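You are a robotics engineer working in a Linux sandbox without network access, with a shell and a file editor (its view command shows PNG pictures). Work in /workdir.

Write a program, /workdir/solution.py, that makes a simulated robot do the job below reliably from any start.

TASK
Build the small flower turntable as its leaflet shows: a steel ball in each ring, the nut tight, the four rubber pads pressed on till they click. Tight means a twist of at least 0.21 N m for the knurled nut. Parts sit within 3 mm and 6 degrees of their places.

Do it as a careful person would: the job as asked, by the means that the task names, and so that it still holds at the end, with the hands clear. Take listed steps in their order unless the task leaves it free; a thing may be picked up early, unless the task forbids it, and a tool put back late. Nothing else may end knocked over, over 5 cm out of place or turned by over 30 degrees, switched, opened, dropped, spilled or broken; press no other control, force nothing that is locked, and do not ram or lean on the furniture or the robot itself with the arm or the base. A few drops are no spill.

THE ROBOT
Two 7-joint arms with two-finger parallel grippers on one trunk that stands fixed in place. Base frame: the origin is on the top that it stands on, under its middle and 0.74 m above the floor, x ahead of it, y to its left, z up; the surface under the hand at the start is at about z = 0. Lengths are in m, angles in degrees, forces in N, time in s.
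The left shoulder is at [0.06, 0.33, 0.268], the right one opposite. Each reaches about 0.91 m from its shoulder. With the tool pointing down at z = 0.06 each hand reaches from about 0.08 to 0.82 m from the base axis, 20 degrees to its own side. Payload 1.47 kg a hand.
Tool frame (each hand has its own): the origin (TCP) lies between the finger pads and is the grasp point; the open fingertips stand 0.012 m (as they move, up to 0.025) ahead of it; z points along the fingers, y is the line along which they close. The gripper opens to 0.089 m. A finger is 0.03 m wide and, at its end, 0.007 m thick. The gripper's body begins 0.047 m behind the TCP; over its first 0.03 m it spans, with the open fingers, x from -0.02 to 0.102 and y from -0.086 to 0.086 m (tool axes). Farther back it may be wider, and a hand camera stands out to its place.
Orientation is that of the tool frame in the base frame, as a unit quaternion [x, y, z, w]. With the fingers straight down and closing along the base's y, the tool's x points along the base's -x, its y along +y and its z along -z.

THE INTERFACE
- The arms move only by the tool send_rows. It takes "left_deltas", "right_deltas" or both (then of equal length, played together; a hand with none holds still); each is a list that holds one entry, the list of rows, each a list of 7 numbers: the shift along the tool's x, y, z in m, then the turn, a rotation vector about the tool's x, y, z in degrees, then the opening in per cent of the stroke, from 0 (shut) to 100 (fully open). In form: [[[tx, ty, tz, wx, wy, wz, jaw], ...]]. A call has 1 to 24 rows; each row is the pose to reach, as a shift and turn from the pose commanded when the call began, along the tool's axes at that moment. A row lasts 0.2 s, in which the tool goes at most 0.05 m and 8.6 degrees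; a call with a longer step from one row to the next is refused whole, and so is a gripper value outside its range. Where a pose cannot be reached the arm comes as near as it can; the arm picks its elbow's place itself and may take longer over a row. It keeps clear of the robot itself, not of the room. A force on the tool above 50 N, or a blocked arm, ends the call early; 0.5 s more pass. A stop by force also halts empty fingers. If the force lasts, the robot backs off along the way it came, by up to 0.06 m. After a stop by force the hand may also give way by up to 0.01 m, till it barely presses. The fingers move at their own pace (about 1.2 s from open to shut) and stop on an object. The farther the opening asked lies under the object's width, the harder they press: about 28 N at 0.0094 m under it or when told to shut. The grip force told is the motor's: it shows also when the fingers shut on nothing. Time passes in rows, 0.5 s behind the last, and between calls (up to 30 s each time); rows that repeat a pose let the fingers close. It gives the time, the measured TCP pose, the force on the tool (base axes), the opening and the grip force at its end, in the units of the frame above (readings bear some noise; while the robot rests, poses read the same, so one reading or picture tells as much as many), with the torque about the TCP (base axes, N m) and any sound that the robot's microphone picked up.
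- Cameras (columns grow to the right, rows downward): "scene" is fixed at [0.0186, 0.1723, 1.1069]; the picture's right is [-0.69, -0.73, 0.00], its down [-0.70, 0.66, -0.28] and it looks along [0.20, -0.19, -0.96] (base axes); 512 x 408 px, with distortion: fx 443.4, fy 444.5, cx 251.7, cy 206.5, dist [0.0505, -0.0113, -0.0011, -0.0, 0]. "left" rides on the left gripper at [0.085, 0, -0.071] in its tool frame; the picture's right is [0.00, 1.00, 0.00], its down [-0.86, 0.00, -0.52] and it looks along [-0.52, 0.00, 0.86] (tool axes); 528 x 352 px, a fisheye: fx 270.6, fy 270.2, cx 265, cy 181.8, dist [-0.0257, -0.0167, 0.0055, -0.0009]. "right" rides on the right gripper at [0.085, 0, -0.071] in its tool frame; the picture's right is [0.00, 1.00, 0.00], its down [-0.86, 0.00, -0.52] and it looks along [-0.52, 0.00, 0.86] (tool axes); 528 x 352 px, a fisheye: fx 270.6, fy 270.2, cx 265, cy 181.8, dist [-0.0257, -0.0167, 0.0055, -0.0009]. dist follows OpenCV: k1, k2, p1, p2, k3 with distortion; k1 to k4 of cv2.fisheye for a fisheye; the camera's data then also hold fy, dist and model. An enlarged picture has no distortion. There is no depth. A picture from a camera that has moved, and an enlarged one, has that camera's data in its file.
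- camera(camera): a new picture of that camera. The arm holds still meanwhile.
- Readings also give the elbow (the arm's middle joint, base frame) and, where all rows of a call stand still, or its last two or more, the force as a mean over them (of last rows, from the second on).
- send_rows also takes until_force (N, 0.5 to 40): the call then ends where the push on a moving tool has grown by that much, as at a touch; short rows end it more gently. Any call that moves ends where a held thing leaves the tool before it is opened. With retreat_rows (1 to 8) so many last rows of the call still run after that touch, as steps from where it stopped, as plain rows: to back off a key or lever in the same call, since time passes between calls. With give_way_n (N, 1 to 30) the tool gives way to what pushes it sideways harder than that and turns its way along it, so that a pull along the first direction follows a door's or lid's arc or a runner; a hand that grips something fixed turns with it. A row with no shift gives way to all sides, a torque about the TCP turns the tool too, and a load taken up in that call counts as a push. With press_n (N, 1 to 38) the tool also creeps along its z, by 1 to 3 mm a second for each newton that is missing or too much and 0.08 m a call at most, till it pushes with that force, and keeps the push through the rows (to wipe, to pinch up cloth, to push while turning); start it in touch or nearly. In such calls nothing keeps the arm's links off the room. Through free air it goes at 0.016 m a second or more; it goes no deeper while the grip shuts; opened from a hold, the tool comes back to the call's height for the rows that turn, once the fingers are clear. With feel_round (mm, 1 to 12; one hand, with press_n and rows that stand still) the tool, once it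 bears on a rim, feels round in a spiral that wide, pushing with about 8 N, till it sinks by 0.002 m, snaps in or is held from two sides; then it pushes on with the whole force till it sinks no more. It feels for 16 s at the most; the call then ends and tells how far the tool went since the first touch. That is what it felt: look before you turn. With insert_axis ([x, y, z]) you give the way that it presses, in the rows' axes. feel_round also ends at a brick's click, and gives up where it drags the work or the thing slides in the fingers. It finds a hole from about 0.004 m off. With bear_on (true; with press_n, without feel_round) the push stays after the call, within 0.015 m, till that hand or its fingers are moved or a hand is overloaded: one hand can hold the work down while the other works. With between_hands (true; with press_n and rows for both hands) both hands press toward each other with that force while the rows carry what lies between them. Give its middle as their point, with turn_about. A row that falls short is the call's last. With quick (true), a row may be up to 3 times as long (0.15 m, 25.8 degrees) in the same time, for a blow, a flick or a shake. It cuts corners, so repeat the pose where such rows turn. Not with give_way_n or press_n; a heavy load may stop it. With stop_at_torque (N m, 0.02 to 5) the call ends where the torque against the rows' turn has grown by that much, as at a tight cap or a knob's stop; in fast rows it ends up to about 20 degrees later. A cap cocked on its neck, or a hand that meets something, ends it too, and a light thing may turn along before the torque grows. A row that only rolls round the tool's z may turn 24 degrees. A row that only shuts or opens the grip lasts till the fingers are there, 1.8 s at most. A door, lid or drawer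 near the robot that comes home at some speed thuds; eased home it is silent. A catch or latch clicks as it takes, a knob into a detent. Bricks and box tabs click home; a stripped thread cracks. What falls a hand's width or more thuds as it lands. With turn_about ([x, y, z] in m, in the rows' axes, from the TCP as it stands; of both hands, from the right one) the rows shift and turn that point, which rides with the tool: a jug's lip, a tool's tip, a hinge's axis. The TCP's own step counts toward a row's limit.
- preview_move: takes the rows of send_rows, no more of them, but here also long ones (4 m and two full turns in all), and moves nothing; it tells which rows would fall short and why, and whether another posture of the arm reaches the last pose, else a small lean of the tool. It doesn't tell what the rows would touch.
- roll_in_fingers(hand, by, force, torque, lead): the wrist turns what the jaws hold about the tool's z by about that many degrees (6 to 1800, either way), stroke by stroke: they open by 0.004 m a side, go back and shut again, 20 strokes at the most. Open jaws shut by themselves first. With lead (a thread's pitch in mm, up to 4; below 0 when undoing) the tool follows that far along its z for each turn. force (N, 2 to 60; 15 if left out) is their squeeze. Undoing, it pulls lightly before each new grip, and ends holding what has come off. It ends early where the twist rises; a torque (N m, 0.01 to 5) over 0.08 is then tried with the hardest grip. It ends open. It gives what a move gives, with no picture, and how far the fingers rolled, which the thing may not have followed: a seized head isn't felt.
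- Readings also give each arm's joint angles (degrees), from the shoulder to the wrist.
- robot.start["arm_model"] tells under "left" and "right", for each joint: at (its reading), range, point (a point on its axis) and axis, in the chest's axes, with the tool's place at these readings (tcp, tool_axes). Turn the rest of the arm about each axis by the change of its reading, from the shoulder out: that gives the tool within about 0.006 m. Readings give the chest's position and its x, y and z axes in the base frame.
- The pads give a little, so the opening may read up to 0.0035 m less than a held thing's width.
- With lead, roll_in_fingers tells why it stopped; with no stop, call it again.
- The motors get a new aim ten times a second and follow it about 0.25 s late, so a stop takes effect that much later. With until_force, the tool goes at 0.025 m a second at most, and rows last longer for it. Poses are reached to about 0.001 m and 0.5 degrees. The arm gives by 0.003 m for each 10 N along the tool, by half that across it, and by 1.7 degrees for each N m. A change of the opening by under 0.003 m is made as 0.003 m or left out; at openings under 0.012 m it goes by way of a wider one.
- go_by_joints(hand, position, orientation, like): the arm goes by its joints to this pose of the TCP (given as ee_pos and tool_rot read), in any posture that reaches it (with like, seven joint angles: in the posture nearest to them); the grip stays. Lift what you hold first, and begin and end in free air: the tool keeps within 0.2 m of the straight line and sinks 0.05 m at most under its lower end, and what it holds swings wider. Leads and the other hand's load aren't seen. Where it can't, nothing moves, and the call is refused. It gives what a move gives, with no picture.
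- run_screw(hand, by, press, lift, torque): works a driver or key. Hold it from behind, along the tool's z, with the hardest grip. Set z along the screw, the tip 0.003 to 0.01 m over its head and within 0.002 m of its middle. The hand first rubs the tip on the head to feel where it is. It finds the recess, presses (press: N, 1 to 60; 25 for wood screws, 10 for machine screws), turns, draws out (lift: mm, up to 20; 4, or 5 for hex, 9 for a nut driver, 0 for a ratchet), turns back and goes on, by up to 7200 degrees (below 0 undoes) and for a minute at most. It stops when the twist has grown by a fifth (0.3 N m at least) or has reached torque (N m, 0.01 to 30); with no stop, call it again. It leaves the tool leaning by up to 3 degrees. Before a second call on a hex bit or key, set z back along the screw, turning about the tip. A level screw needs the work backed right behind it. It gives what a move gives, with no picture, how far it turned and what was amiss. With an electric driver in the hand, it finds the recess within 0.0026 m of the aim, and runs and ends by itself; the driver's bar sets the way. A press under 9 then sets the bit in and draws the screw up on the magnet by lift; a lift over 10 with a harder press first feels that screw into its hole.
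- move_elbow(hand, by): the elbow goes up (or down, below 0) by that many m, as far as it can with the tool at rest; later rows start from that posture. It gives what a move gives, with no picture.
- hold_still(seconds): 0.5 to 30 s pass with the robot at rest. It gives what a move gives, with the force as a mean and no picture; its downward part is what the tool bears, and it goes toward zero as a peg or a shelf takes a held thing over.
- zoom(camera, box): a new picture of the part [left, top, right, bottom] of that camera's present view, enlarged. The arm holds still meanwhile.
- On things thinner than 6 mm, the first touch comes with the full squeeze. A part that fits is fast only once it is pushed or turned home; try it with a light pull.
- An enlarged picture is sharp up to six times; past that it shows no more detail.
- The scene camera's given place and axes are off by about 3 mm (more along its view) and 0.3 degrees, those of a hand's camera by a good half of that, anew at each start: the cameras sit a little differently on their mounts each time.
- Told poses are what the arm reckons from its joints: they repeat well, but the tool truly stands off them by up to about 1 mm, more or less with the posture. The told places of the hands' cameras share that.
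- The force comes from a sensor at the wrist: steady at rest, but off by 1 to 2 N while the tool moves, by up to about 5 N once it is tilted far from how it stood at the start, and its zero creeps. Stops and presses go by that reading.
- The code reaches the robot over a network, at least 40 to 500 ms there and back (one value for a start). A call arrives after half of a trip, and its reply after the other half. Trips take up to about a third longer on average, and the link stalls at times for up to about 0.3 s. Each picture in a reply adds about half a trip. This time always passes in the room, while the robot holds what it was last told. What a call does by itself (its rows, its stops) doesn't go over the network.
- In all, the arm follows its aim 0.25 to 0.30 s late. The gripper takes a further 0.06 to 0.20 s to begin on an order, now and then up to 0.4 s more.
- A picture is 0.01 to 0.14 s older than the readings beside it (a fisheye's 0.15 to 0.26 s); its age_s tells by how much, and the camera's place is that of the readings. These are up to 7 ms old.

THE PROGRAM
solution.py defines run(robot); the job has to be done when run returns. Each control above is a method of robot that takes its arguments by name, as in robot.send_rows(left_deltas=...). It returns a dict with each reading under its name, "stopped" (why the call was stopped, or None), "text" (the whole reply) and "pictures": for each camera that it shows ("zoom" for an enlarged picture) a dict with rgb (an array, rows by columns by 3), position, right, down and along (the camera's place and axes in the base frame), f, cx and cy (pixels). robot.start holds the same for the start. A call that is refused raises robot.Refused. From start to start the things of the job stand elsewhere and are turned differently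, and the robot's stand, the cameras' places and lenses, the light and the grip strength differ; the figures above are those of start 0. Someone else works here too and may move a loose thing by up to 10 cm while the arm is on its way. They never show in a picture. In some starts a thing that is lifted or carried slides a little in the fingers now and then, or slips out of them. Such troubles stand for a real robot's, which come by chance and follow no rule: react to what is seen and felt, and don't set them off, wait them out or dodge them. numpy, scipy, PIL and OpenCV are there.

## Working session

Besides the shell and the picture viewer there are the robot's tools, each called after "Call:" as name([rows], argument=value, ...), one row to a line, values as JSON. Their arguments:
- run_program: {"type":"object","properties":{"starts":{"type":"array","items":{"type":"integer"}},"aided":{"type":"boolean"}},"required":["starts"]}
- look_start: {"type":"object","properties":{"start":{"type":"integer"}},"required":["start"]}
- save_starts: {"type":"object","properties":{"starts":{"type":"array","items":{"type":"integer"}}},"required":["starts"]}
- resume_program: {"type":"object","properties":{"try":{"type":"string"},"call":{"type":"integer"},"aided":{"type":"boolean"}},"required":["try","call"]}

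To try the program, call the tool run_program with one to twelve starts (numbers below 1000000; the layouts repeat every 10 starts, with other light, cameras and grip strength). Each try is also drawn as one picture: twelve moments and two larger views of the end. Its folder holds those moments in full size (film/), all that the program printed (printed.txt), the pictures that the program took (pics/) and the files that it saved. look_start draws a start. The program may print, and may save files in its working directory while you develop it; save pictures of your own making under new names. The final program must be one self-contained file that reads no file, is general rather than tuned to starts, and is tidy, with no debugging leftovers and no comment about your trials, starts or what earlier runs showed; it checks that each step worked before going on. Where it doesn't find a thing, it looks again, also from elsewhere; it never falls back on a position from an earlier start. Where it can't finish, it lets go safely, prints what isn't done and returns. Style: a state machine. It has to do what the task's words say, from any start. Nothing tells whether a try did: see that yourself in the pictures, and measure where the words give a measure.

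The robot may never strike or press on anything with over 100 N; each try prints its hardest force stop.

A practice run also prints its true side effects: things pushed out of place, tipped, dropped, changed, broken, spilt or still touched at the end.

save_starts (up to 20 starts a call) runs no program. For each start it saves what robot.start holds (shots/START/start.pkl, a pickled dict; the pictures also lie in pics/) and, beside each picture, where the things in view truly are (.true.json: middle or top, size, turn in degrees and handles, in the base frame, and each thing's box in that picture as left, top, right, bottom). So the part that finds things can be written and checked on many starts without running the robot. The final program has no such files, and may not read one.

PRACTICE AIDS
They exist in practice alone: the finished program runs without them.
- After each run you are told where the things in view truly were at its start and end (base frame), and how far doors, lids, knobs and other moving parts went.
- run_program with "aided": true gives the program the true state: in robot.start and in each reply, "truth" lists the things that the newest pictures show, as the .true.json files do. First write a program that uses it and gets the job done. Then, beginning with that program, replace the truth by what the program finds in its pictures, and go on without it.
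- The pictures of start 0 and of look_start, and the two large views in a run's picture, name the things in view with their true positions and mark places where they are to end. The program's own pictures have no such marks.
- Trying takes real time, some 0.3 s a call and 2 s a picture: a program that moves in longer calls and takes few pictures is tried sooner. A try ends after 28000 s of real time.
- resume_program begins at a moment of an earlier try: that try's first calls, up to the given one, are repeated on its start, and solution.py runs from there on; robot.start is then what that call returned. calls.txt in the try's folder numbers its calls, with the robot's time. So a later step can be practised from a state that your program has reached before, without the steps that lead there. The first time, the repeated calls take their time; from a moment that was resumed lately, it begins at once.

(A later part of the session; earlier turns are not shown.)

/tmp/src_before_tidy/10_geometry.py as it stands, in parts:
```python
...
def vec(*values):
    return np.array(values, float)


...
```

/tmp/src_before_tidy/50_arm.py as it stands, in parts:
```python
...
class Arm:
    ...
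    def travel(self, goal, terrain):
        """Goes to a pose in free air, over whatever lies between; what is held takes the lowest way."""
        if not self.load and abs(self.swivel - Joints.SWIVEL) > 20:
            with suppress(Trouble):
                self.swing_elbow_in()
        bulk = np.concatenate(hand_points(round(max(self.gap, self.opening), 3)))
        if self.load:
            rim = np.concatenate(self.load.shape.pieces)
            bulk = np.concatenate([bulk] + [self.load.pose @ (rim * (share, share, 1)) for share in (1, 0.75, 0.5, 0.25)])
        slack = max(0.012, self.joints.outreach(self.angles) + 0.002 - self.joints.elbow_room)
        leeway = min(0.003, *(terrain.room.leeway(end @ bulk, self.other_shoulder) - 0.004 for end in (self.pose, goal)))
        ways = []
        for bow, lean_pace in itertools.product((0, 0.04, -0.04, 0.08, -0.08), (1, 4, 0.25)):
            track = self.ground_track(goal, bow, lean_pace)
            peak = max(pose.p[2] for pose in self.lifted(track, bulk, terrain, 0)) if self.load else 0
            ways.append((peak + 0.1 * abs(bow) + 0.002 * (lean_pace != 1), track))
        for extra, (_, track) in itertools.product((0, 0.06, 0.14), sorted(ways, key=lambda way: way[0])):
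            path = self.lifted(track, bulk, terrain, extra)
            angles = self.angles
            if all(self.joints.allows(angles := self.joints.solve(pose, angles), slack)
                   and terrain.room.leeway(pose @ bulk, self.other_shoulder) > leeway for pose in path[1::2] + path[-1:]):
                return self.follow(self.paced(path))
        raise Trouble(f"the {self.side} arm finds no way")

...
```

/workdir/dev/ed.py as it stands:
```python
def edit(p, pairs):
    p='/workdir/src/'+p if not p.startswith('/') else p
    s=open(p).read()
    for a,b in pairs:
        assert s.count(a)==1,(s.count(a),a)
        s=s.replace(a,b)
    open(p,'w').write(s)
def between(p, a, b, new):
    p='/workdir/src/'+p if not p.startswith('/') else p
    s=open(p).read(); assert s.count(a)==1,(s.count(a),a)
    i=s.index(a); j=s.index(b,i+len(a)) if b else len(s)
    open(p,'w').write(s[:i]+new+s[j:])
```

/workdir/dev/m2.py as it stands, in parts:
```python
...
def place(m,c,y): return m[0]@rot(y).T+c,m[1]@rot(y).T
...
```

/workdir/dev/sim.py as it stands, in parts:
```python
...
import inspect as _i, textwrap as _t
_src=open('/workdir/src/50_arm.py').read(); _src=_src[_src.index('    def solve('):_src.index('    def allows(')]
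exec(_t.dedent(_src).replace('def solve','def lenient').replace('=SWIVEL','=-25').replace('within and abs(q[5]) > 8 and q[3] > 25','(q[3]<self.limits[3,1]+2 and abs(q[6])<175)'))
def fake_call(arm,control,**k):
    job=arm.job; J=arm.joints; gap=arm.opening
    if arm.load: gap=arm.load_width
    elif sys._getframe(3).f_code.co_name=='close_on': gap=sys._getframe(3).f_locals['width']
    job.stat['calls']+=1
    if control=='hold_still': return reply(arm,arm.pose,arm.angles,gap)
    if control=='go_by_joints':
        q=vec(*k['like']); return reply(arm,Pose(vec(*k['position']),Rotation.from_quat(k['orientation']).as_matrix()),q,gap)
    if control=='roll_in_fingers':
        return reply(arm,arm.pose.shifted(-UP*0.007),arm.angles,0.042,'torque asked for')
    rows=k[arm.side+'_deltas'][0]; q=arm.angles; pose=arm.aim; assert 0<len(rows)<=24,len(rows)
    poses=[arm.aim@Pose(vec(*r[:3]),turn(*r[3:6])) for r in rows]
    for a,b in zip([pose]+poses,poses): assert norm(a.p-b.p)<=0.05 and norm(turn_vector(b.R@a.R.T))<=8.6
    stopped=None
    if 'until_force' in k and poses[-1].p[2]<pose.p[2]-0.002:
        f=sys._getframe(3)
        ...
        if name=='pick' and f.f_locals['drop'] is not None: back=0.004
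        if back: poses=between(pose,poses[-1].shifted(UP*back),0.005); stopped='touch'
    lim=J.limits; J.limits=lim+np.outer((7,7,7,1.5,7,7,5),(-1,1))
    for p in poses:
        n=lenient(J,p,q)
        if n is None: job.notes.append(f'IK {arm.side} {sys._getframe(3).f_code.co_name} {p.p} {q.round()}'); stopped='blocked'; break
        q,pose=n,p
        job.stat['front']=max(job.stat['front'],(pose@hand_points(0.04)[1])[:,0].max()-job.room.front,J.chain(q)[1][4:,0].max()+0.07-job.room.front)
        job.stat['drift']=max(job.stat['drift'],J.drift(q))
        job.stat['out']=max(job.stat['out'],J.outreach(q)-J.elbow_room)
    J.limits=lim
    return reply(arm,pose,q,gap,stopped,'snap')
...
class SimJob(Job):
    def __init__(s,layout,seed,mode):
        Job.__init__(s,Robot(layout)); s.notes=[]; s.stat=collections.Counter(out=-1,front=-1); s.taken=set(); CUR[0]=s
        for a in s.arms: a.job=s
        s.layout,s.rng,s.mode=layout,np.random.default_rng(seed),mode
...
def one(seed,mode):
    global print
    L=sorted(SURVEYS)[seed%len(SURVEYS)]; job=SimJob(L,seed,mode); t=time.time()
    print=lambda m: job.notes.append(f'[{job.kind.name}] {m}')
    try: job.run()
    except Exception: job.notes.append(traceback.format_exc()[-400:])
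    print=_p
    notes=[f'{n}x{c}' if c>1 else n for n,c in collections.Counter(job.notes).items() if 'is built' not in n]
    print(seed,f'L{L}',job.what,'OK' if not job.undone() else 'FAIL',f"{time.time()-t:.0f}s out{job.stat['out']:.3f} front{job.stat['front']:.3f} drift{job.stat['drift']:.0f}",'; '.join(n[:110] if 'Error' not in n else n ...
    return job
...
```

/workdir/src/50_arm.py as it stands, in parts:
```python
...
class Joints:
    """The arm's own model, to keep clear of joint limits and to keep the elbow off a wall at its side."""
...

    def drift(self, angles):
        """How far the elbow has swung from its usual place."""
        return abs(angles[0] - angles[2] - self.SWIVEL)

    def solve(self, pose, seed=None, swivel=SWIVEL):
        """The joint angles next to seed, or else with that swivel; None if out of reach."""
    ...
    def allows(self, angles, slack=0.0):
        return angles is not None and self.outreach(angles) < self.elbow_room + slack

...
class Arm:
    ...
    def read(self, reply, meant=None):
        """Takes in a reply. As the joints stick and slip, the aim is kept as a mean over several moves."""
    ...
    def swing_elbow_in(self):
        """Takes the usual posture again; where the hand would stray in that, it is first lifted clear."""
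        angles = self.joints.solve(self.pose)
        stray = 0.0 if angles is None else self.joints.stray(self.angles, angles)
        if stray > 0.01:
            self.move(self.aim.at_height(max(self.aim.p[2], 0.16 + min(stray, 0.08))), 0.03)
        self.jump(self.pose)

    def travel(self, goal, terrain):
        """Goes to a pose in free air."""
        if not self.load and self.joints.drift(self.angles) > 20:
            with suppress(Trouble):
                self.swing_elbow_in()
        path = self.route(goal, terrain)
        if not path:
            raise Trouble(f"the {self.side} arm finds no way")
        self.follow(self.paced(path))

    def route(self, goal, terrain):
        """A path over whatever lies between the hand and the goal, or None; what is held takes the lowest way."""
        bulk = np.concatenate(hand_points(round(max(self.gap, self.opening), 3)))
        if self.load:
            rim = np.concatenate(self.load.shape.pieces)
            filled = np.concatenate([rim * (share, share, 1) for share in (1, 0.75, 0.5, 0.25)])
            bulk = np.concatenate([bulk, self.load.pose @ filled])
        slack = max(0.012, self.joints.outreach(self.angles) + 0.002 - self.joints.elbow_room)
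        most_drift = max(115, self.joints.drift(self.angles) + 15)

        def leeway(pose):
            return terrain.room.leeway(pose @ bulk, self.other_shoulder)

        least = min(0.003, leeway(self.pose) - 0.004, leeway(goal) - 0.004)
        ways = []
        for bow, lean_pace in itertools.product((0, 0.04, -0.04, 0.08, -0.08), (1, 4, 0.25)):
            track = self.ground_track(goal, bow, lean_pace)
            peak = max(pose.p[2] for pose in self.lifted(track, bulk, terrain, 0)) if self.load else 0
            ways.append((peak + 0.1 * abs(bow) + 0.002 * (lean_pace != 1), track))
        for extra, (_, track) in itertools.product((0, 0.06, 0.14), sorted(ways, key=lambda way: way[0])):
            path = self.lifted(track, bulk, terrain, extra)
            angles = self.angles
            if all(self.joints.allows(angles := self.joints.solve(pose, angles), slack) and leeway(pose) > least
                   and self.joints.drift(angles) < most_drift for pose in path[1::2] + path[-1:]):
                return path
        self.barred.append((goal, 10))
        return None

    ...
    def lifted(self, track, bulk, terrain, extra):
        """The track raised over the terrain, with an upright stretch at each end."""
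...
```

```bash
cd /workdir; for r in 051_start71 043_start53 051_start78 050_start68 051_start79; do echo $r; grep -m1 walls runs/$r/log.txt; sed -n '/== calibrate/,$p' runs/$r/log.txt | grep -v "fit#\|glint" | awk '/^==/{st=$2" "$3} /sw=/{match($0,/sw=-?[0-9]+/); s=substr($0,RSTART+3,RLENGTH-3)+0; big=(s<-140); if(big&&!pb) print prev; if(big||pb) print st, substr($0,1,125); pb=big; prev=st" "substr($0,1,125)}' | sed 's/F=\[[^]]*\]//; s/{[^}]*}//' | awk 'NR<=3 || /go_by/ || NR%5==0' | head -14; done
```

```text
051_start71
    walls (np.float64(-0.5979999999999999), np.float64(0.6100000000000012))
calibrate bush     94.0 r send_ n=4  p=[242.7  13.3 103.3] gap=39.6  sw=-84 q4,7=[143, -101] out=0.369  
calibrate bush     98.9 r send_ n=21  p=[242.7  12.9  44.5] gap=40.0  sw=-166 q4,7=[145, -106] out=0.3
calibrate bush    100.8 r send_ n=6  p=[242.6  12.8 114.1] gap=39.6  sw=-69 q4,7=[143, -100] out=0.377  
approach cage    167.9 l send_ n=24  p=[ 210.4 -164.5   98. ] gap=42.5  sw=-155 q4,7=[113, 40] out=0.236  
pick cage    175.9 l send_ n=1  p=[ 204.6 -202.9   30.8] gap=42.5  sw=-179 q4,7=[105, 75] out=0.192  
mount cage    184.9 l send_ n=13  p=[242.1  13.1 109.7] gap=32.8  sw=-92 q4,7=[145, 74] out=0.335  
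043_start53
    walls (np.float64(-0.5479999999999998), np.float64(0.6540000000000012))
approach pad    855.6 l send_ n=24  p=[353.7 136.5 110.1] gap=36.0  sw=-83 q4,7=[149, -18] out=0.361  
approach pad    861.0 l send_ n=23  p=[454.2 200.9  92.5] gap=36.0  sw=-176 q4,7=[137, 64] out=0.310  
pick pad    862.8 l send_ n=3  p=[453.9 204.3  52.6] gap=36.0  sw=-200 q4,7=[138, 59] out=0.293  
pick pad    867.9 l send_ n=17  p=[454.7 202.8  23.9] gap=36.0  sw=-215 q4,7=[138, 55] out=0.276
051_start78
    walls (np.float64(-0.4979999999999998), np.float64(0.7040000000000013))
approach pad    721.7 l send_ n=24  p=[371.6 258.2 109.2] gap=36.5  sw=-103 q4,7=[155, -21] out=0.309  
approach pad    727.0 l send_ n=23  p=[490.6 377.7  92.9] gap=36.5  sw=-204 q4,7=[132, 60] out=0.277  
pick pad    728.6 l send_ n=3  p=[488.4 382.3  53. ] gap=36.5  sw=-219 q4,7=[133, 56] out=0.277  
pick pad    730.2 l send_ n=1  p=[487.8 381.9  53. ] gap=36.5  sw=-219 q4,7=[133, 56] out=0.277  
mount pad    742.2 l send_ n=17  p=[273.4 186.8 122.3] gap=21.7  sw=-77 q4,7=[163, 49] out=0.304  
050_start68
    walls (np.float64(-0.4959999999999998), np.float64(0.7020000000000013))
approach pad    736.8 l send_ n=24  p=[363.9 253.6 130.5] gap=36.0  sw=-95 q4,7=[154, -21] out=0.304  
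approach pad    742.3 l send_ n=24  p=[487.6 376.   99.5] gap=36.0  sw=-199 q4,7=[132, 69] out=0.268  
approach pad    743.2 l send_ n=1  p=[487.1 376.7  92.4] gap=36.0  sw=-201 q4,7=[132, 68] out=0.267  
pick pad    748.8 l send_ n=17  p=[488.4 382.3  24.6] gap=36.0  sw=-228 q4,7=[132, 62] out=0.266
mount pad    759.0 l send_ n=1  p=[184.  166.1 121. ] gap=22.1  sw=-256 q4,7=[174, 123] out=0.633  
mount pad    765.3 l hold_ n=0  p=[185.1 165.1  91.7] gap=22.1  sw=-253 q4,7=[177, 123] out=0.618  
inspect pad    777.7 l go_by n=0  p=[184.6 166.6 240.6] gap=31.7  sw=-24 q4,7=[156, 67] out=0.436  
051_start79
    walls (np.float64(-0.5439999999999998), np.float64(0.6560000000000012))
calibrate bush     92.3 r hold_ n=0  p=[244.7  71.  170. ] gap=89.0  sw=-94 q4,7=[128, -91] out=0.371  
calibrate bush     94.2 r send_ n=4  p=[246.1  72.5 102.5] gap=40.0  sw=-158 q4,7=[132, -100] out=0.321  
calibrate bush     99.1 r send_ n=21  p=[246.7  72.8  44.1] gap=40.3  sw=-182 q4,7=[133, -110] out=0.2
calibrate bush    102.6 r send_ n=1  p=[246.3  72.9 114. ] gap=88.3  sw=-152 q4,7=[132, -99] out=0.330  
calibrate bush    104.8 r go_by n=0  p=[245.5  72.5 115.7] gap=88.3  sw=-24 q4,7=[132, -110] out=0.369  
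```

```bash
cd /workdir; python3 - <<'P'
exec(open('dev/ed.py').read())
edit('50_arm.py',[
('''                   and self.joints.drift(angles) < most_drift for pose in path[1::2] + path[-1:]):
''','''                   for pose in path[1::2] + path[-1:]):
'''),
('''        most_drift = max(115, self.joints.drift(self.angles) + 15)
''',''),
('''        if not self.load and self.joints.drift(self.angles) > 20:
''','''        if not self.load and abs(self.swivel - Joints.SWIVEL) > 20:
'''),
('''    def drift(self, angles):
        """How far the elbow has swung from its usual place."""
        return abs(angles[0] - angles[2] - self.SWIVEL)

''',''),
('''        """Takes the usual posture again; where the hand would stray in that, it is first lifted clear."""
        angles = self.joints.solve(self.pose)
        stray = 0.0 if angles is None else self.joints.stray(self.angles, angles)
''','''        """Takes the usual posture again, if the wall leaves room for that; a hand that would stray is first lifted."""
        angles = self.joints.solve(self.pose)
        if angles is None or not all(self.joints.allows(q, 0.02) for q in np.linspace(self.angles, angles, 9)[1:]):
            return
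        stray = self.joints.stray(self.angles, angles)
'''),
])
edit('/workdir/dev/sim.py',[("        job.stat['drift']=max(job.stat['drift'],J.drift(q))\n","        job.stat['drift']=max(job.stat['drift'],abs(q[0]-q[2]+25))\n"),
("""        q=vec(*k['like']); return""","""        q=vec(*k['like']); job.stat['jump']=max(job.stat['jump'],max(map(J.outreach,np.linspace(arm.angles,q,9)))-J.elbow_room); return"""),("front=-1)","front=-1,jump=-1)"),("drift{job.stat['drift']:.0f}","drift{job.stat['drift']:.0f} jump{job.stat['jump']:.3f}")])
P
awk 'length>120' src/*.py
(python3 dev/sim.py 0 20 flip > /tmp/s1.txt 2>&1 &  python3 dev/sim.py 0 20 move > /tmp/s2.txt 2>&1; wait); cat /tmp/s1.txt /tmp/s2.txt | grep -v "^  " | sed 's/ arm finds no way/ NW/g; s/ bush.*pad\[[^]]*\][LF]//' | cut -c1-300
```

```text
0 L0  OK 21s out0.002 front-0.097 drift201 jump-0.024 slide ball block -0.079>-0.051; [ball] APPROACH: the right NW.; slide disc -0.016>0.013
1 L1  OK 28s out-0.081 front-0.099 drift195 jump-0.121 [bush] SET_DOWN: the left NW.; [bush] APPROACH: the left NW.; [bush] INSPECT: the left NW.; slide disc -0.047>0.009
2 L2  OK 16s out-0.043 front-0.081 drift116 jump-0.055 
3 L3  OK 20s out0.000 front-0.041 drift224 jump-0.080 [cage] APPROACH: the right NW.; slide disc -0.058>0.009; IK left travel [0.5089 0.384  0.0584] [ -81.   20.   63.  146.  133.   26. -175.]; [pad] SET_DOWN: the left arm didn't get through: blocked.
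4 L4  OK 19s out-0.068 front-0.104 drift130 jump-0.084 
5 L5  OK 15s out-0.048 front-0.110 drift96 jump-0.085 
6 L6  OK 16s out-0.079 front-0.072 drift92 jump-0.087 
7 L7  OK 15s out-0.071 front-0.089 drift141 jump-0.100 slide cage -0.057>0.017
8 L8  OK 21s out0.000 front-0.100 drift242 jump-0.032 [disc] APPROACH: the right NW.x2; slide disc -0.007>0.010; [pad] APPROACH: the right NW.
9 L9  OK 16s out0.005 front-0.071 drift234 jump-0.007 [cage] APPROACH: the right NW.
10 L0  OK 20s out-0.003 front-0.026 drift226 jump-0.048 slide ball block -0.079>-0.039; slide disc -0.016>0.013
11 L1  OK 17s out0.004 front-0.072 drift100 jump-0.057 slide disc -0.047>0.009
12 L2  FAIL 2s out-0.085 front-0.341 drift45 jump-0.085 Traceback (most recent call last):
AttributeError: 'FakePicture' object has no attribute 'top_view'

13 L3  OK 18s out0.000 front-0.095 drift215 jump-0.078 [cage] APPROACH: the right NW.; slide disc -0.058>0.009
14 L4  OK 22s out-0.011 front-0.088 drift271 jump-0.086 [nut] INSPECT: the right NW.x2
15 L5  OK 15s out-0.072 front-0.071 drift148 jump-0.079 
16 L6  OK 20s out-0.074 front-0.065 drift111 jump-0.083 
17 L7  OK 14s out-0.055 front-0.160 drift76 jump-0.082 slide cage -0.057>0.012
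18 L8  OK 18s out-0.028 front-0.055 drift188 jump-0.054 [disc] APPROACH: the right NW.x2; slide disc -0.007>0.010; [pad] INSPECT: the left NW.x2
19 L9  OK 16s out-0.004 front-0.107 drift155 jump-0.083 [cage] APPROACH: the right NW.
0 L0 pad->[0.474 0.262] OK 13s out-0.001 front-0.088 drift169 jump-0.046 slide ball block -0.079>-0.039; slide disc -0.016>0.013
1 L1 pad->[0.446 0.25 ] OK 16s out-0.081 front-0.181 drift78 jump-0.133 slide disc -0.047>0.009; [pad] APPROACH: the left NW.
2 L2 nut->[ 0.424 -0.347] OK 12s out-0.078 front-0.135 drift45 jump-0.102 
3 L3 nut->[ 0.428 -0.119] OK 12s out0.007 front-0.104 drift68 jump-0.082 slide disc -0.058>0.009
4 L4 pad->[0.53  0.253] OK 12s out-0.074 front-0.140 drift57 jump-0.100 
5 L5 washer->[ 0.457 -0.265] OK 12s out-0.082 front-0.174 drift74 jump-0.110 
6 L6 pad->[0.546 0.31 ] OK 12s out-0.072 front-0.130 drift58 jump-0.092 
7 L7 pad->[0.429 0.254] OK 12s out-0.081 front-0.160 drift38 jump-0.095 slide cage -0.057>0.012
8 L8 pad->[0.449 0.468] OK 14s out-0.007 front-0.174 drift205 jump-0.056 [disc] APPROACH: the right NW.x2; slide disc -0.007>0.010
9 L9 pad->[0.459 0.422] OK 11s out0.001 front-0.163 drift67 jump-0.094 
10 L0 base->[0.187 0.111] OK 13s out0.004 front-0.088 drift152 jump-0.027 slide base -0.007>0.013; slide ball block -0.079>-0.039; slide disc -0.016>0.013
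11 L1 pad->[0.473 0.414] OK 13s out-0.078 front-0.155 drift78 jump-0.133 slide disc -0.047>0.009
12 L2 pad->[0.545 0.343] OK 11s out-0.069 front-0.127 drift45 jump-0.100 
13 L3 base->[0.312 0.105] OK 12s out0.000 front-0.104 drift160 jump-0.093 slide disc -0.058>0.009
14 L4 disc->[0.246 0.13 ] OK 12s out-0.089 front-0.203 drift44 jump-0.098 
15 L5 ball block->[ 0.291 -0.437] OK 12s out-0.082 front-0.173 drift74 jump-0.110 
16 L6 pad->[0.534 0.363] OK 11s out-0.060 front-0.142 drift58 jump-0.092 
17 L7 nut->[ 0.489 -0.408] OK 11s out-0.081 front-0.160 drift48 jump-0.095 slide cage -0.057>0.012
18 L8 pad->[0.473 0.434] OK 14s out-0.007 front-0.132 drift199 jump-0.056 [disc] APPROACH: the right NW.x2; slide disc -0.007>0.013
19 L9 pad->[0.413 0.437] OK 11s out0.001 front-0.175 drift89 jump-0.094 
```

```bash
cd /workdir; wc -l src/*.py; cat dev/build.sh; cat /tmp/p.py | cut -c1-300; cat dev/preset.py
```

```text
  106 src/10_geometry.py
  163 src/20_shapes.py
  212 src/30_vision.py
  133 src/40_terrain.py
  315 src/50_arm.py
  972 src/60_job.py
 1901 total
#!/bin/bash
cd /workdir; cat src/*.py "$@" > solution.py; python3 -m py_compile solution.py && wc -l solution.py
PRESET, STOP = "pad", None
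CAL = [(0.00081, (-0.00189, -0.00094, 0.0), (-0.27, -0.08, 0.0)), (0.00077, (-0.00156, -0.00145, 0.00221), (-0.03, 0.07, 0.06))]


# ---- development: begin with parts already on
_init = Job.__init__
def _preset(self, robot):
    robot.start['pictures'] = {k: robot.camera(camera=k)['pictures'][k] for k in ('left', 'right')}
    _init(self, robot)
    for shape in PARTS:
        if shape.name == PRESET: self.kind = shape; break
        self.mounted[shape] = set(range(PARTS[shape].count))
    for arm, (z, p, r) in zip(self.arms[::-1], CAL): self.levels[arm], arm.mount = z, Pose(vec(*p), turn(*r))
    self.nut_tight = bool(self.mounted[NUT])
    self.best = sum(map(len, self.mounted.values()))
Job.__init__ = _preset
_inspect0 = Job.inspect
def _stop(self):
    out = _inspect0(self)
    if STOP and self.kind.name == STOP: _print("STOP"); self.undone = lambda: []; return State.FINISHED
    return out
Job.inspect = _stop
```

```bash
cd /workdir; cat src/50_arm.py
```

```text
# ---------------------------------------------------------------- one arm

SQUEEZE = 0.0105        # how far under a part's width the fingers are told to go


class Joints:
    """The arm's own model, to keep clear of joint limits and to keep the elbow off a wall at its side."""
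    SWIVEL = -25.0      # the first joint's angle less the third's: with this the elbow leans inwards

    def __init__(self, start, side):
        model = start["arm_model"][side]
        self.rest, self.axes = vec(*model["at"]), unit(vec(*model["axis"]))
        self.points = vec(*model["point"]) + start["chest position"]
        self.tool = Pose(vec(*model["tcp"]) + start["chest position"],
                         Rotation.from_matrix(vec(*model["tool_axes"]).T).as_matrix())
        self.limits = vec(*model["range"]) + np.outer((8, 8, 8, 0, 8, 8, 6), (1, -1))
        self.sense = 1 if side == "right" else -1
        self.elbow_room = 0.45

    def azimuth(self, point):
        return bearing(point - self.points[0])

    def spin(self, pose):
        """The wrist's roll at this pose, from -180 to 180."""
        return wrap(self.azimuth(pose.p) - pose.yaw - 180)

    def chain(self, angles):
        """The tool's pose, a point on each joint's axis, and those axes."""
        moved, points, axes = Pose(ORIGIN), [], []
        for point, axis, angle in zip(self.points, self.axes, angles - self.rest):
            points.append(moved @ point)
            axes.append(moved.R @ axis)
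            R = turn(*axis * angle)
            moved = moved @ Pose(point - R @ point, R)
        return moved @ self.tool, vec(*points), vec(*axes)

    def outreach(self, angles):
        """How far from the robot's middle the elbow's housing stands out to the arm's own side."""
        _, points, axes = self.chain(angles)
        upper_arm, elbow = -self.sense * points[2:4, 1]
        return max(upper_arm + 0.05, elbow + 0.095 * abs(axes[3, 1]) + 0.045 * norm(axes[3, ::2]))

    def solve(self, pose, seed=None, swivel=SWIVEL):
        """The joint angles next to seed, or else with that swivel; None if out of reach."""
        q = seed
        if seed is None:
            half = self.sense * self.azimuth(pose.p) / 2
            q = vec(half + swivel / 2, 0, half - swivel / 2, 125, 0, 55, self.sense * self.spin(pose))
        for _ in range(40):
            tool, points, axes = self.chain(q)
            error = np.r_[pose.p - tool.p, 0.3 * cv2.Rodrigues(pose.R @ tool.R.T)[0].ravel()]
            if norm(error) < 3e-4:
                within = (q > self.limits[:, 0]).all() and (q < self.limits[:, 1]).all()
                return q if within and abs(q[5]) > 8 and q[3] > 25 else None
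            jacobian = np.c_[np.cross(axes, tool.p - points), 0.3 * axes].T
            if seed is None:
                jacobian[:, [0, 2]] = jacobian[:, [0, 2]].mean(1, keepdims=True)
            step = jacobian.T @ np.linalg.solve(jacobian @ jacobian.T + 1e-4 * np.eye(6), error)
            q = q + np.degrees(step * min(1, 0.3 / abs(step).max()))
        return None

    def allows(self, angles, slack=0.0):
        return angles is not None and self.outreach(angles) < self.elbow_room + slack

    def reaches(self, pose):
        """Whether the arm can work at the pose, with the elbow in and not folded to its limit."""
        angles = self.solve(pose)
        return self.allows(angles) and angles[3] < self.limits[3, 1] - 3.5

    def stray(self, start, end):
        """How far the hand strays from where it is on the straight way between two postures."""
        marks = [self.chain(angles)[0] @ vec(ORIGIN, CAMERA.p) for angles in np.linspace(start, end, 9)]
        return norm(marks - marks[0]).max()


def blend(a, b, share):
    return Pose(a.p + (b.p - a.p) * share, turn(*turn_vector(b.R @ a.R.T) * share) @ a.R)


def between(a, b, stride, degrees=7.5):
    """Poses in even steps from a (left out) to b."""
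    count = int(max(norm(b.p - a.p) / stride, norm(turn_vector(b.R @ a.R.T)) / degrees)) + 1
    return [blend(a, b, (i + 1) / count) for i in range(count)]


class Arm:
    def __init__(self, robot, side):
        self.robot, self.side = robot, side
        self.joints = Joints(robot.start, side)
        self.other_shoulder = self.joints.points[0] * (1, -1, 1)
        self.lens = Picture(robot.start["pictures"][side])
        self.mount = Pose(ORIGIN)       # how the camera truly sits, relative to its told place
        self.table = None               # the table's chroma as this camera shows it
        self.opening = STROKE
        self.load = None                # the held part: a Thing, its pose in the tool frame
        self.load_width = 0.0
        self.heard = ""
        self.barred = []                # goals that the arm didn't get to, each with a price for trying again
        self.read(robot.start)

    def read(self, reply, meant=None):
        """Takes in a reply. As the joints stick and slip, the aim is kept as a mean over several moves."""
        axes = Rotation.from_quat(reply[f"{self.side}_tool_rot"]).as_matrix()
        self.pose = Pose(vec(*reply[f"{self.side}_ee_pos"]), axes)
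        self.gap = reply[f"{self.side}_finger_gap"]
        self.angles = vec(*reply[f"{self.side}_joint angles"])
        self.stopped = reply["stopped"] or ""
        self.heard += str(reply.get("heard") or "")
        if meant is None or self.stopped or norm(meant.p - self.pose.p) > 0.002:
            self.aim, self.doubt = self.pose, 1.0
        else:
            self.doubt += 0.05 + (norm(meant.p - self.aim.p) / 0.1) ** 2
            self.doubt /= self.doubt + 1
            self.aim = blend(meant, self.pose, self.doubt)
        if self.load and ("left the tool" in self.stopped or self.gap < self.load_width - 0.006):
            name, self.load = self.load.shape.name, None
            raise Trouble(f"the {name} slipped out of the fingers")

    def call(self, control, **arguments):
        try:
            return getattr(self.robot, control)(**arguments)
        except self.robot.Refused as refusal:
            raise Trouble(f"{control} was refused: {refusal}") from refusal

    def send(self, poses, **options):
        jaw = float(np.clip(100 * self.opening / STROKE, 0, 100))
        steps = [self.aim.inv() @ pose for pose in poses]
        rows = [[*step.p.tolist(), *turn_vector(step.R).tolist(), jaw] for step in steps]
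        self.read(self.call("send_rows", **{f"{self.side}_deltas": [rows]}, **options), poses[-1])

    def follow(self, path):
        for first in range(0, len(path), 24):
            rows = path[first:first + 24]
            self.send(rows)
            if self.stopped or norm(self.pose.p - rows[-1].p) > 0.008:
                self.barred.append((path[-1], 50))
                raise Trouble(f"the {self.side} arm didn't get through: {self.stopped or 'out of reach'}")

    def move(self, pose, stride=0.02):
        self.follow(between(self.aim, pose, stride))

    def settle(self, pose):
        """Goes to a pose near by and takes out what is left of the error."""
        for _ in range(3):
            if norm(self.aim.p - pose.p) < 0.00025 and norm(turn_vector(pose.R @ self.aim.R.T)) < 0.3:
                return
            self.move(pose, 0.015)

    def advance(self, shift, force=3.0):
        """Moves gently by the shift; tells whether the hand met something."""
        self.send(between(self.aim, self.aim.shifted(shift), max(0.002, norm(shift) / 20)), until_force=force)
        return bool(self.stopped)

    def lower(self, z, force=3.0):
        return self.advance(UP * (z - self.aim.p[2]), force)

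    def rise(self, by):
        self.send(between(self.aim, self.aim.shifted(UP * by), 0.012))

    def rest(self):
        self.read(self.call("hold_still", seconds=0.5), self.aim)

    def set_fingers(self, opening):
        self.opening = opening
        self.send([self.aim])

    def close_on(self, shape, width):
        self.set_fingers(width - SQUEEZE)
        if not -0.004 < self.gap - width < 0.0015:
            raise Trouble(f"the fingers didn't close on the {shape.name}")

    def jump(self, pose, swivel=Joints.SWIVEL):
        """Goes by joints; for free air only."""
        angles = self.joints.solve(pose, swivel=swivel)
        if angles is None:
            raise Trouble(f"the {self.side} arm has no posture for a pose")
        self.read(self.call("go_by_joints", hand=self.side, position=pose.p.tolist(),
                            orientation=Rotation.from_matrix(pose.R).as_quat().tolist(), like=angles.tolist()))
        if self.stopped:
            raise Trouble(f"the {self.side} arm didn't get through: {self.stopped}")

    @property
    def swivel(self):
        return self.angles[0] - self.angles[2]

    def tuck(self, z):
        """Draws the hand in from the side without turning it, rises to z and swings the elbow in."""
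        def outreach(pose):
            ends = self.joints.solve(pose, swivel=self.swivel), self.joints.solve(pose)
            if any(end is None for end in ends):
                return np.inf
            return max(self.joints.elbow_room, *map(self.joints.outreach, np.linspace(*ends, 8)))

        x, y, height = self.pose.p
        if abs(y) > 0.55:       # that far out it is over the window sill, and may be behind what stands there
            height = max(height, z)
            self.move(Pose(vec(x - 0.03, y, height), self.pose.R))
        if abs(y) > 0.45:
            for ahead, aside in ((x, min(abs(y), 0.5)), (max(x, 0.28), 0.4)):
                self.move(Pose(vec(ahead, aside * np.sign(y), max(height, 0.3)), self.pose.R), 0.03)
        raised = self.pose.at_height(max(z, self.pose.p[2]))
        pose = min((raised.shifted(vec(0, self.joints.sense * y, 0)) for y in np.arange(0, 0.2, 0.02)), key=outreach)
        if self.joints.allows(self.angles, -0.02) or outreach(pose) == np.inf:
            return self.move(raised, 0.04)
        self.jump(pose, self.swivel)
        self.jump(pose)

    def swing_elbow_in(self):
        """Takes the usual posture again, if the wall leaves room for that; a hand that would stray is first lifted."""
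        angles = self.joints.solve(self.pose)
        if angles is None or not all(self.joints.allows(q, 0.02) for q in np.linspace(self.angles, angles, 9)[1:]):
            return
        stray = self.joints.stray(self.angles, angles)
        if stray > 0.01:
            self.move(self.aim.at_height(max(self.aim.p[2], 0.16 + min(stray, 0.08))), 0.03)
        self.jump(self.pose)

    def travel(self, goal, terrain):
        """Goes to a pose in free air."""
        if not self.load and abs(self.swivel - Joints.SWIVEL) > 20:
            with suppress(Trouble):
                self.swing_elbow_in()
        path = self.route(goal, terrain)
        if not path:
            raise Trouble(f"the {self.side} arm finds no way")
        self.follow(self.paced(path))

    def route(self, goal, terrain):
        """A path over whatever lies between the hand and the goal, or None; what is held takes the lowest way."""
        bulk = np.concatenate(hand_points(round(max(self.gap, self.opening), 3)))
        if self.load:
            rim = np.concatenate(self.load.shape.pieces)
            filled = np.concatenate([rim * (share, share, 1) for share in (1, 0.75, 0.5, 0.25)])
            bulk = np.concatenate([bulk, self.load.pose @ filled])
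        slack = max(0.012, self.joints.outreach(self.angles) + 0.002 - self.joints.elbow_room)

        def leeway(pose):
            return terrain.room.leeway(pose @ bulk, self.other_shoulder)

        least = min(0.003, leeway(self.pose) - 0.004, leeway(goal) - 0.004)
        ways = []
        for bow, lean_pace in itertools.product((0, 0.04, -0.04, 0.08, -0.08), (1, 4, 0.25)):
            track = self.ground_track(goal, bow, lean_pace)
            peak = max(pose.p[2] for pose in self.lifted(track, bulk, terrain, 0)) if self.load else 0
            ways.append((peak + 0.1 * abs(bow) + 0.002 * (lean_pace != 1), track))
        for extra, (_, track) in itertools.product((0, 0.06, 0.14), sorted(ways, key=lambda way: way[0])):
            path = self.lifted(track, bulk, terrain, extra)
            angles = self.angles
            if all(self.joints.allows(angles := self.joints.solve(pose, angles), slack) and leeway(pose) > least
                   for pose in path[1::2] + path[-1:]):
                return path
        self.barred.append((goal, 10))
        return None

    def ground_track(self, goal, bow, lean_pace):
        """Poses up to the goal, on a line that bows out to one side, the wrist rolling within its range."""
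        ends = (self.pose, goal)
        aside = bow * unit(np.cross(UP, goal.p - self.pose.p))
        spins = [self.joints.spin(end) for end in ends]
        if abs(self.angles[6]) > 120 and spins[0] * self.joints.sense * self.angles[6] < 0:
            spins[0] -= 360 * np.sign(spins[0])
        leans = [turn_vector(turn(z=-end.yaw) @ end.R @ FINGERS_DOWN) for end in ends]
        length = norm(goal.p - self.pose.p) + 2 * abs(bow)
        count = int(max(length / 0.01, abs(spins[1] - spins[0]) / 4, norm(leans[1] - leans[0]) / 2)) + 2
        track = []
        for s in np.linspace(0, 1, count):
            def mix(a, b, share=s):
                return a + (b - a) * share
            p = mix(self.pose.p, goal.p) + aside * np.sin(np.pi * s ** 1.5)
            share = s ** lean_pace if lean_pace >= 1 else 1 - (1 - s) ** (1 / lean_pace)
            yaw = self.joints.azimuth(p) - 180 - mix(*spins)
            track.append(Pose(p, turn(z=yaw) @ turn(*mix(*leans, share)) @ FINGERS_DOWN))
        return track

    def lifted(self, track, bulk, terrain, extra):
        """The track raised over the terrain, with an upright stretch at each end."""
        headroom, least = (0.012, 0.03) if self.load else (0.025, 0.085)
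        spare = [min(terrain.clearance(pose @ bulk, 0.01) - headroom, (pose @ bulk)[:, 2].min() - least)
                 for pose in track]
        needed = vec(*(pose.p[2] for pose in track)) - spare + extra
        along = np.cumsum([0] + [norm((b.p - a.p)[:2]) + 0.002 for a, b in zip(track, track[1:])])
        needed[[0, -1]] = np.maximum(needed[[0, -1]], (track[0].p[2], track[-1].p[2]))
        heights = (needed - 0.8 * (abs(along[:, None] - along) - 0.015).clip(0)).max(1)
        heights = np.minimum(np.maximum.accumulate(heights), np.maximum.accumulate(heights[::-1])[::-1])
        raised = [pose.at_height(z) for pose, z in zip(track, heights)]
        return [track[0]] + between(track[0], raised[0], 0.01) + raised + between(raised[-1], track[-1], 0.01)

    def paced(self, path):
        """Thins a dense path out to rows that are short near its ends and longer between them."""
        stride = 0.028 if self.load else 0.045
        rows = [path[0]]
        for pose, following in zip(path[1:], path[2:]):
            limit = min(stride, 0.012 + 0.4 * min(norm(pose.p - path[0].p), norm(pose.p - path[-1].p)))
            if norm(following.p - rows[-1].p) > limit or norm(turn_vector(following.R @ rows[-1].R.T)) > 7.4:
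                rows += between(rows[-1], pose, stride)
        return rows[1:] + between(rows[-1], path[-1], stride)

    def picture(self, data):
        hides = [(self.pose, low - 0.001, high + 0.001) for low, high in finger_boxes(self.gap)]
        hides.append((self.pose, vec(-0.04, -0.08, -0.16), vec(0.022, 0.08, -0.047)))
        return Picture(data, self.mount, hides, self.table)

    def overview(self):
        return self.picture(self.call("camera", camera=self.side)["pictures"][self.side])

    def look(self, point, radius):
        """An enlarged picture of what lies within radius of the point."""
        pixels = self.lens.project(point + ring_points(radius, count=16), self.pose @ CAMERA)
        low, high = pixels.min(0).clip(0, self.lens.size), pixels.max(0).clip(0, self.lens.size)
        half = int(np.clip((high - low).max() / 2, 44, 150))
        u, v = ((low + high) / 2).clip(half, self.lens.size - half).astype(int).tolist()
        reply = self.call("zoom", camera=self.side, box=[u - half, v - half, u + half, v + half])
        return self.picture(reply["pictures"]["zoom"])
```

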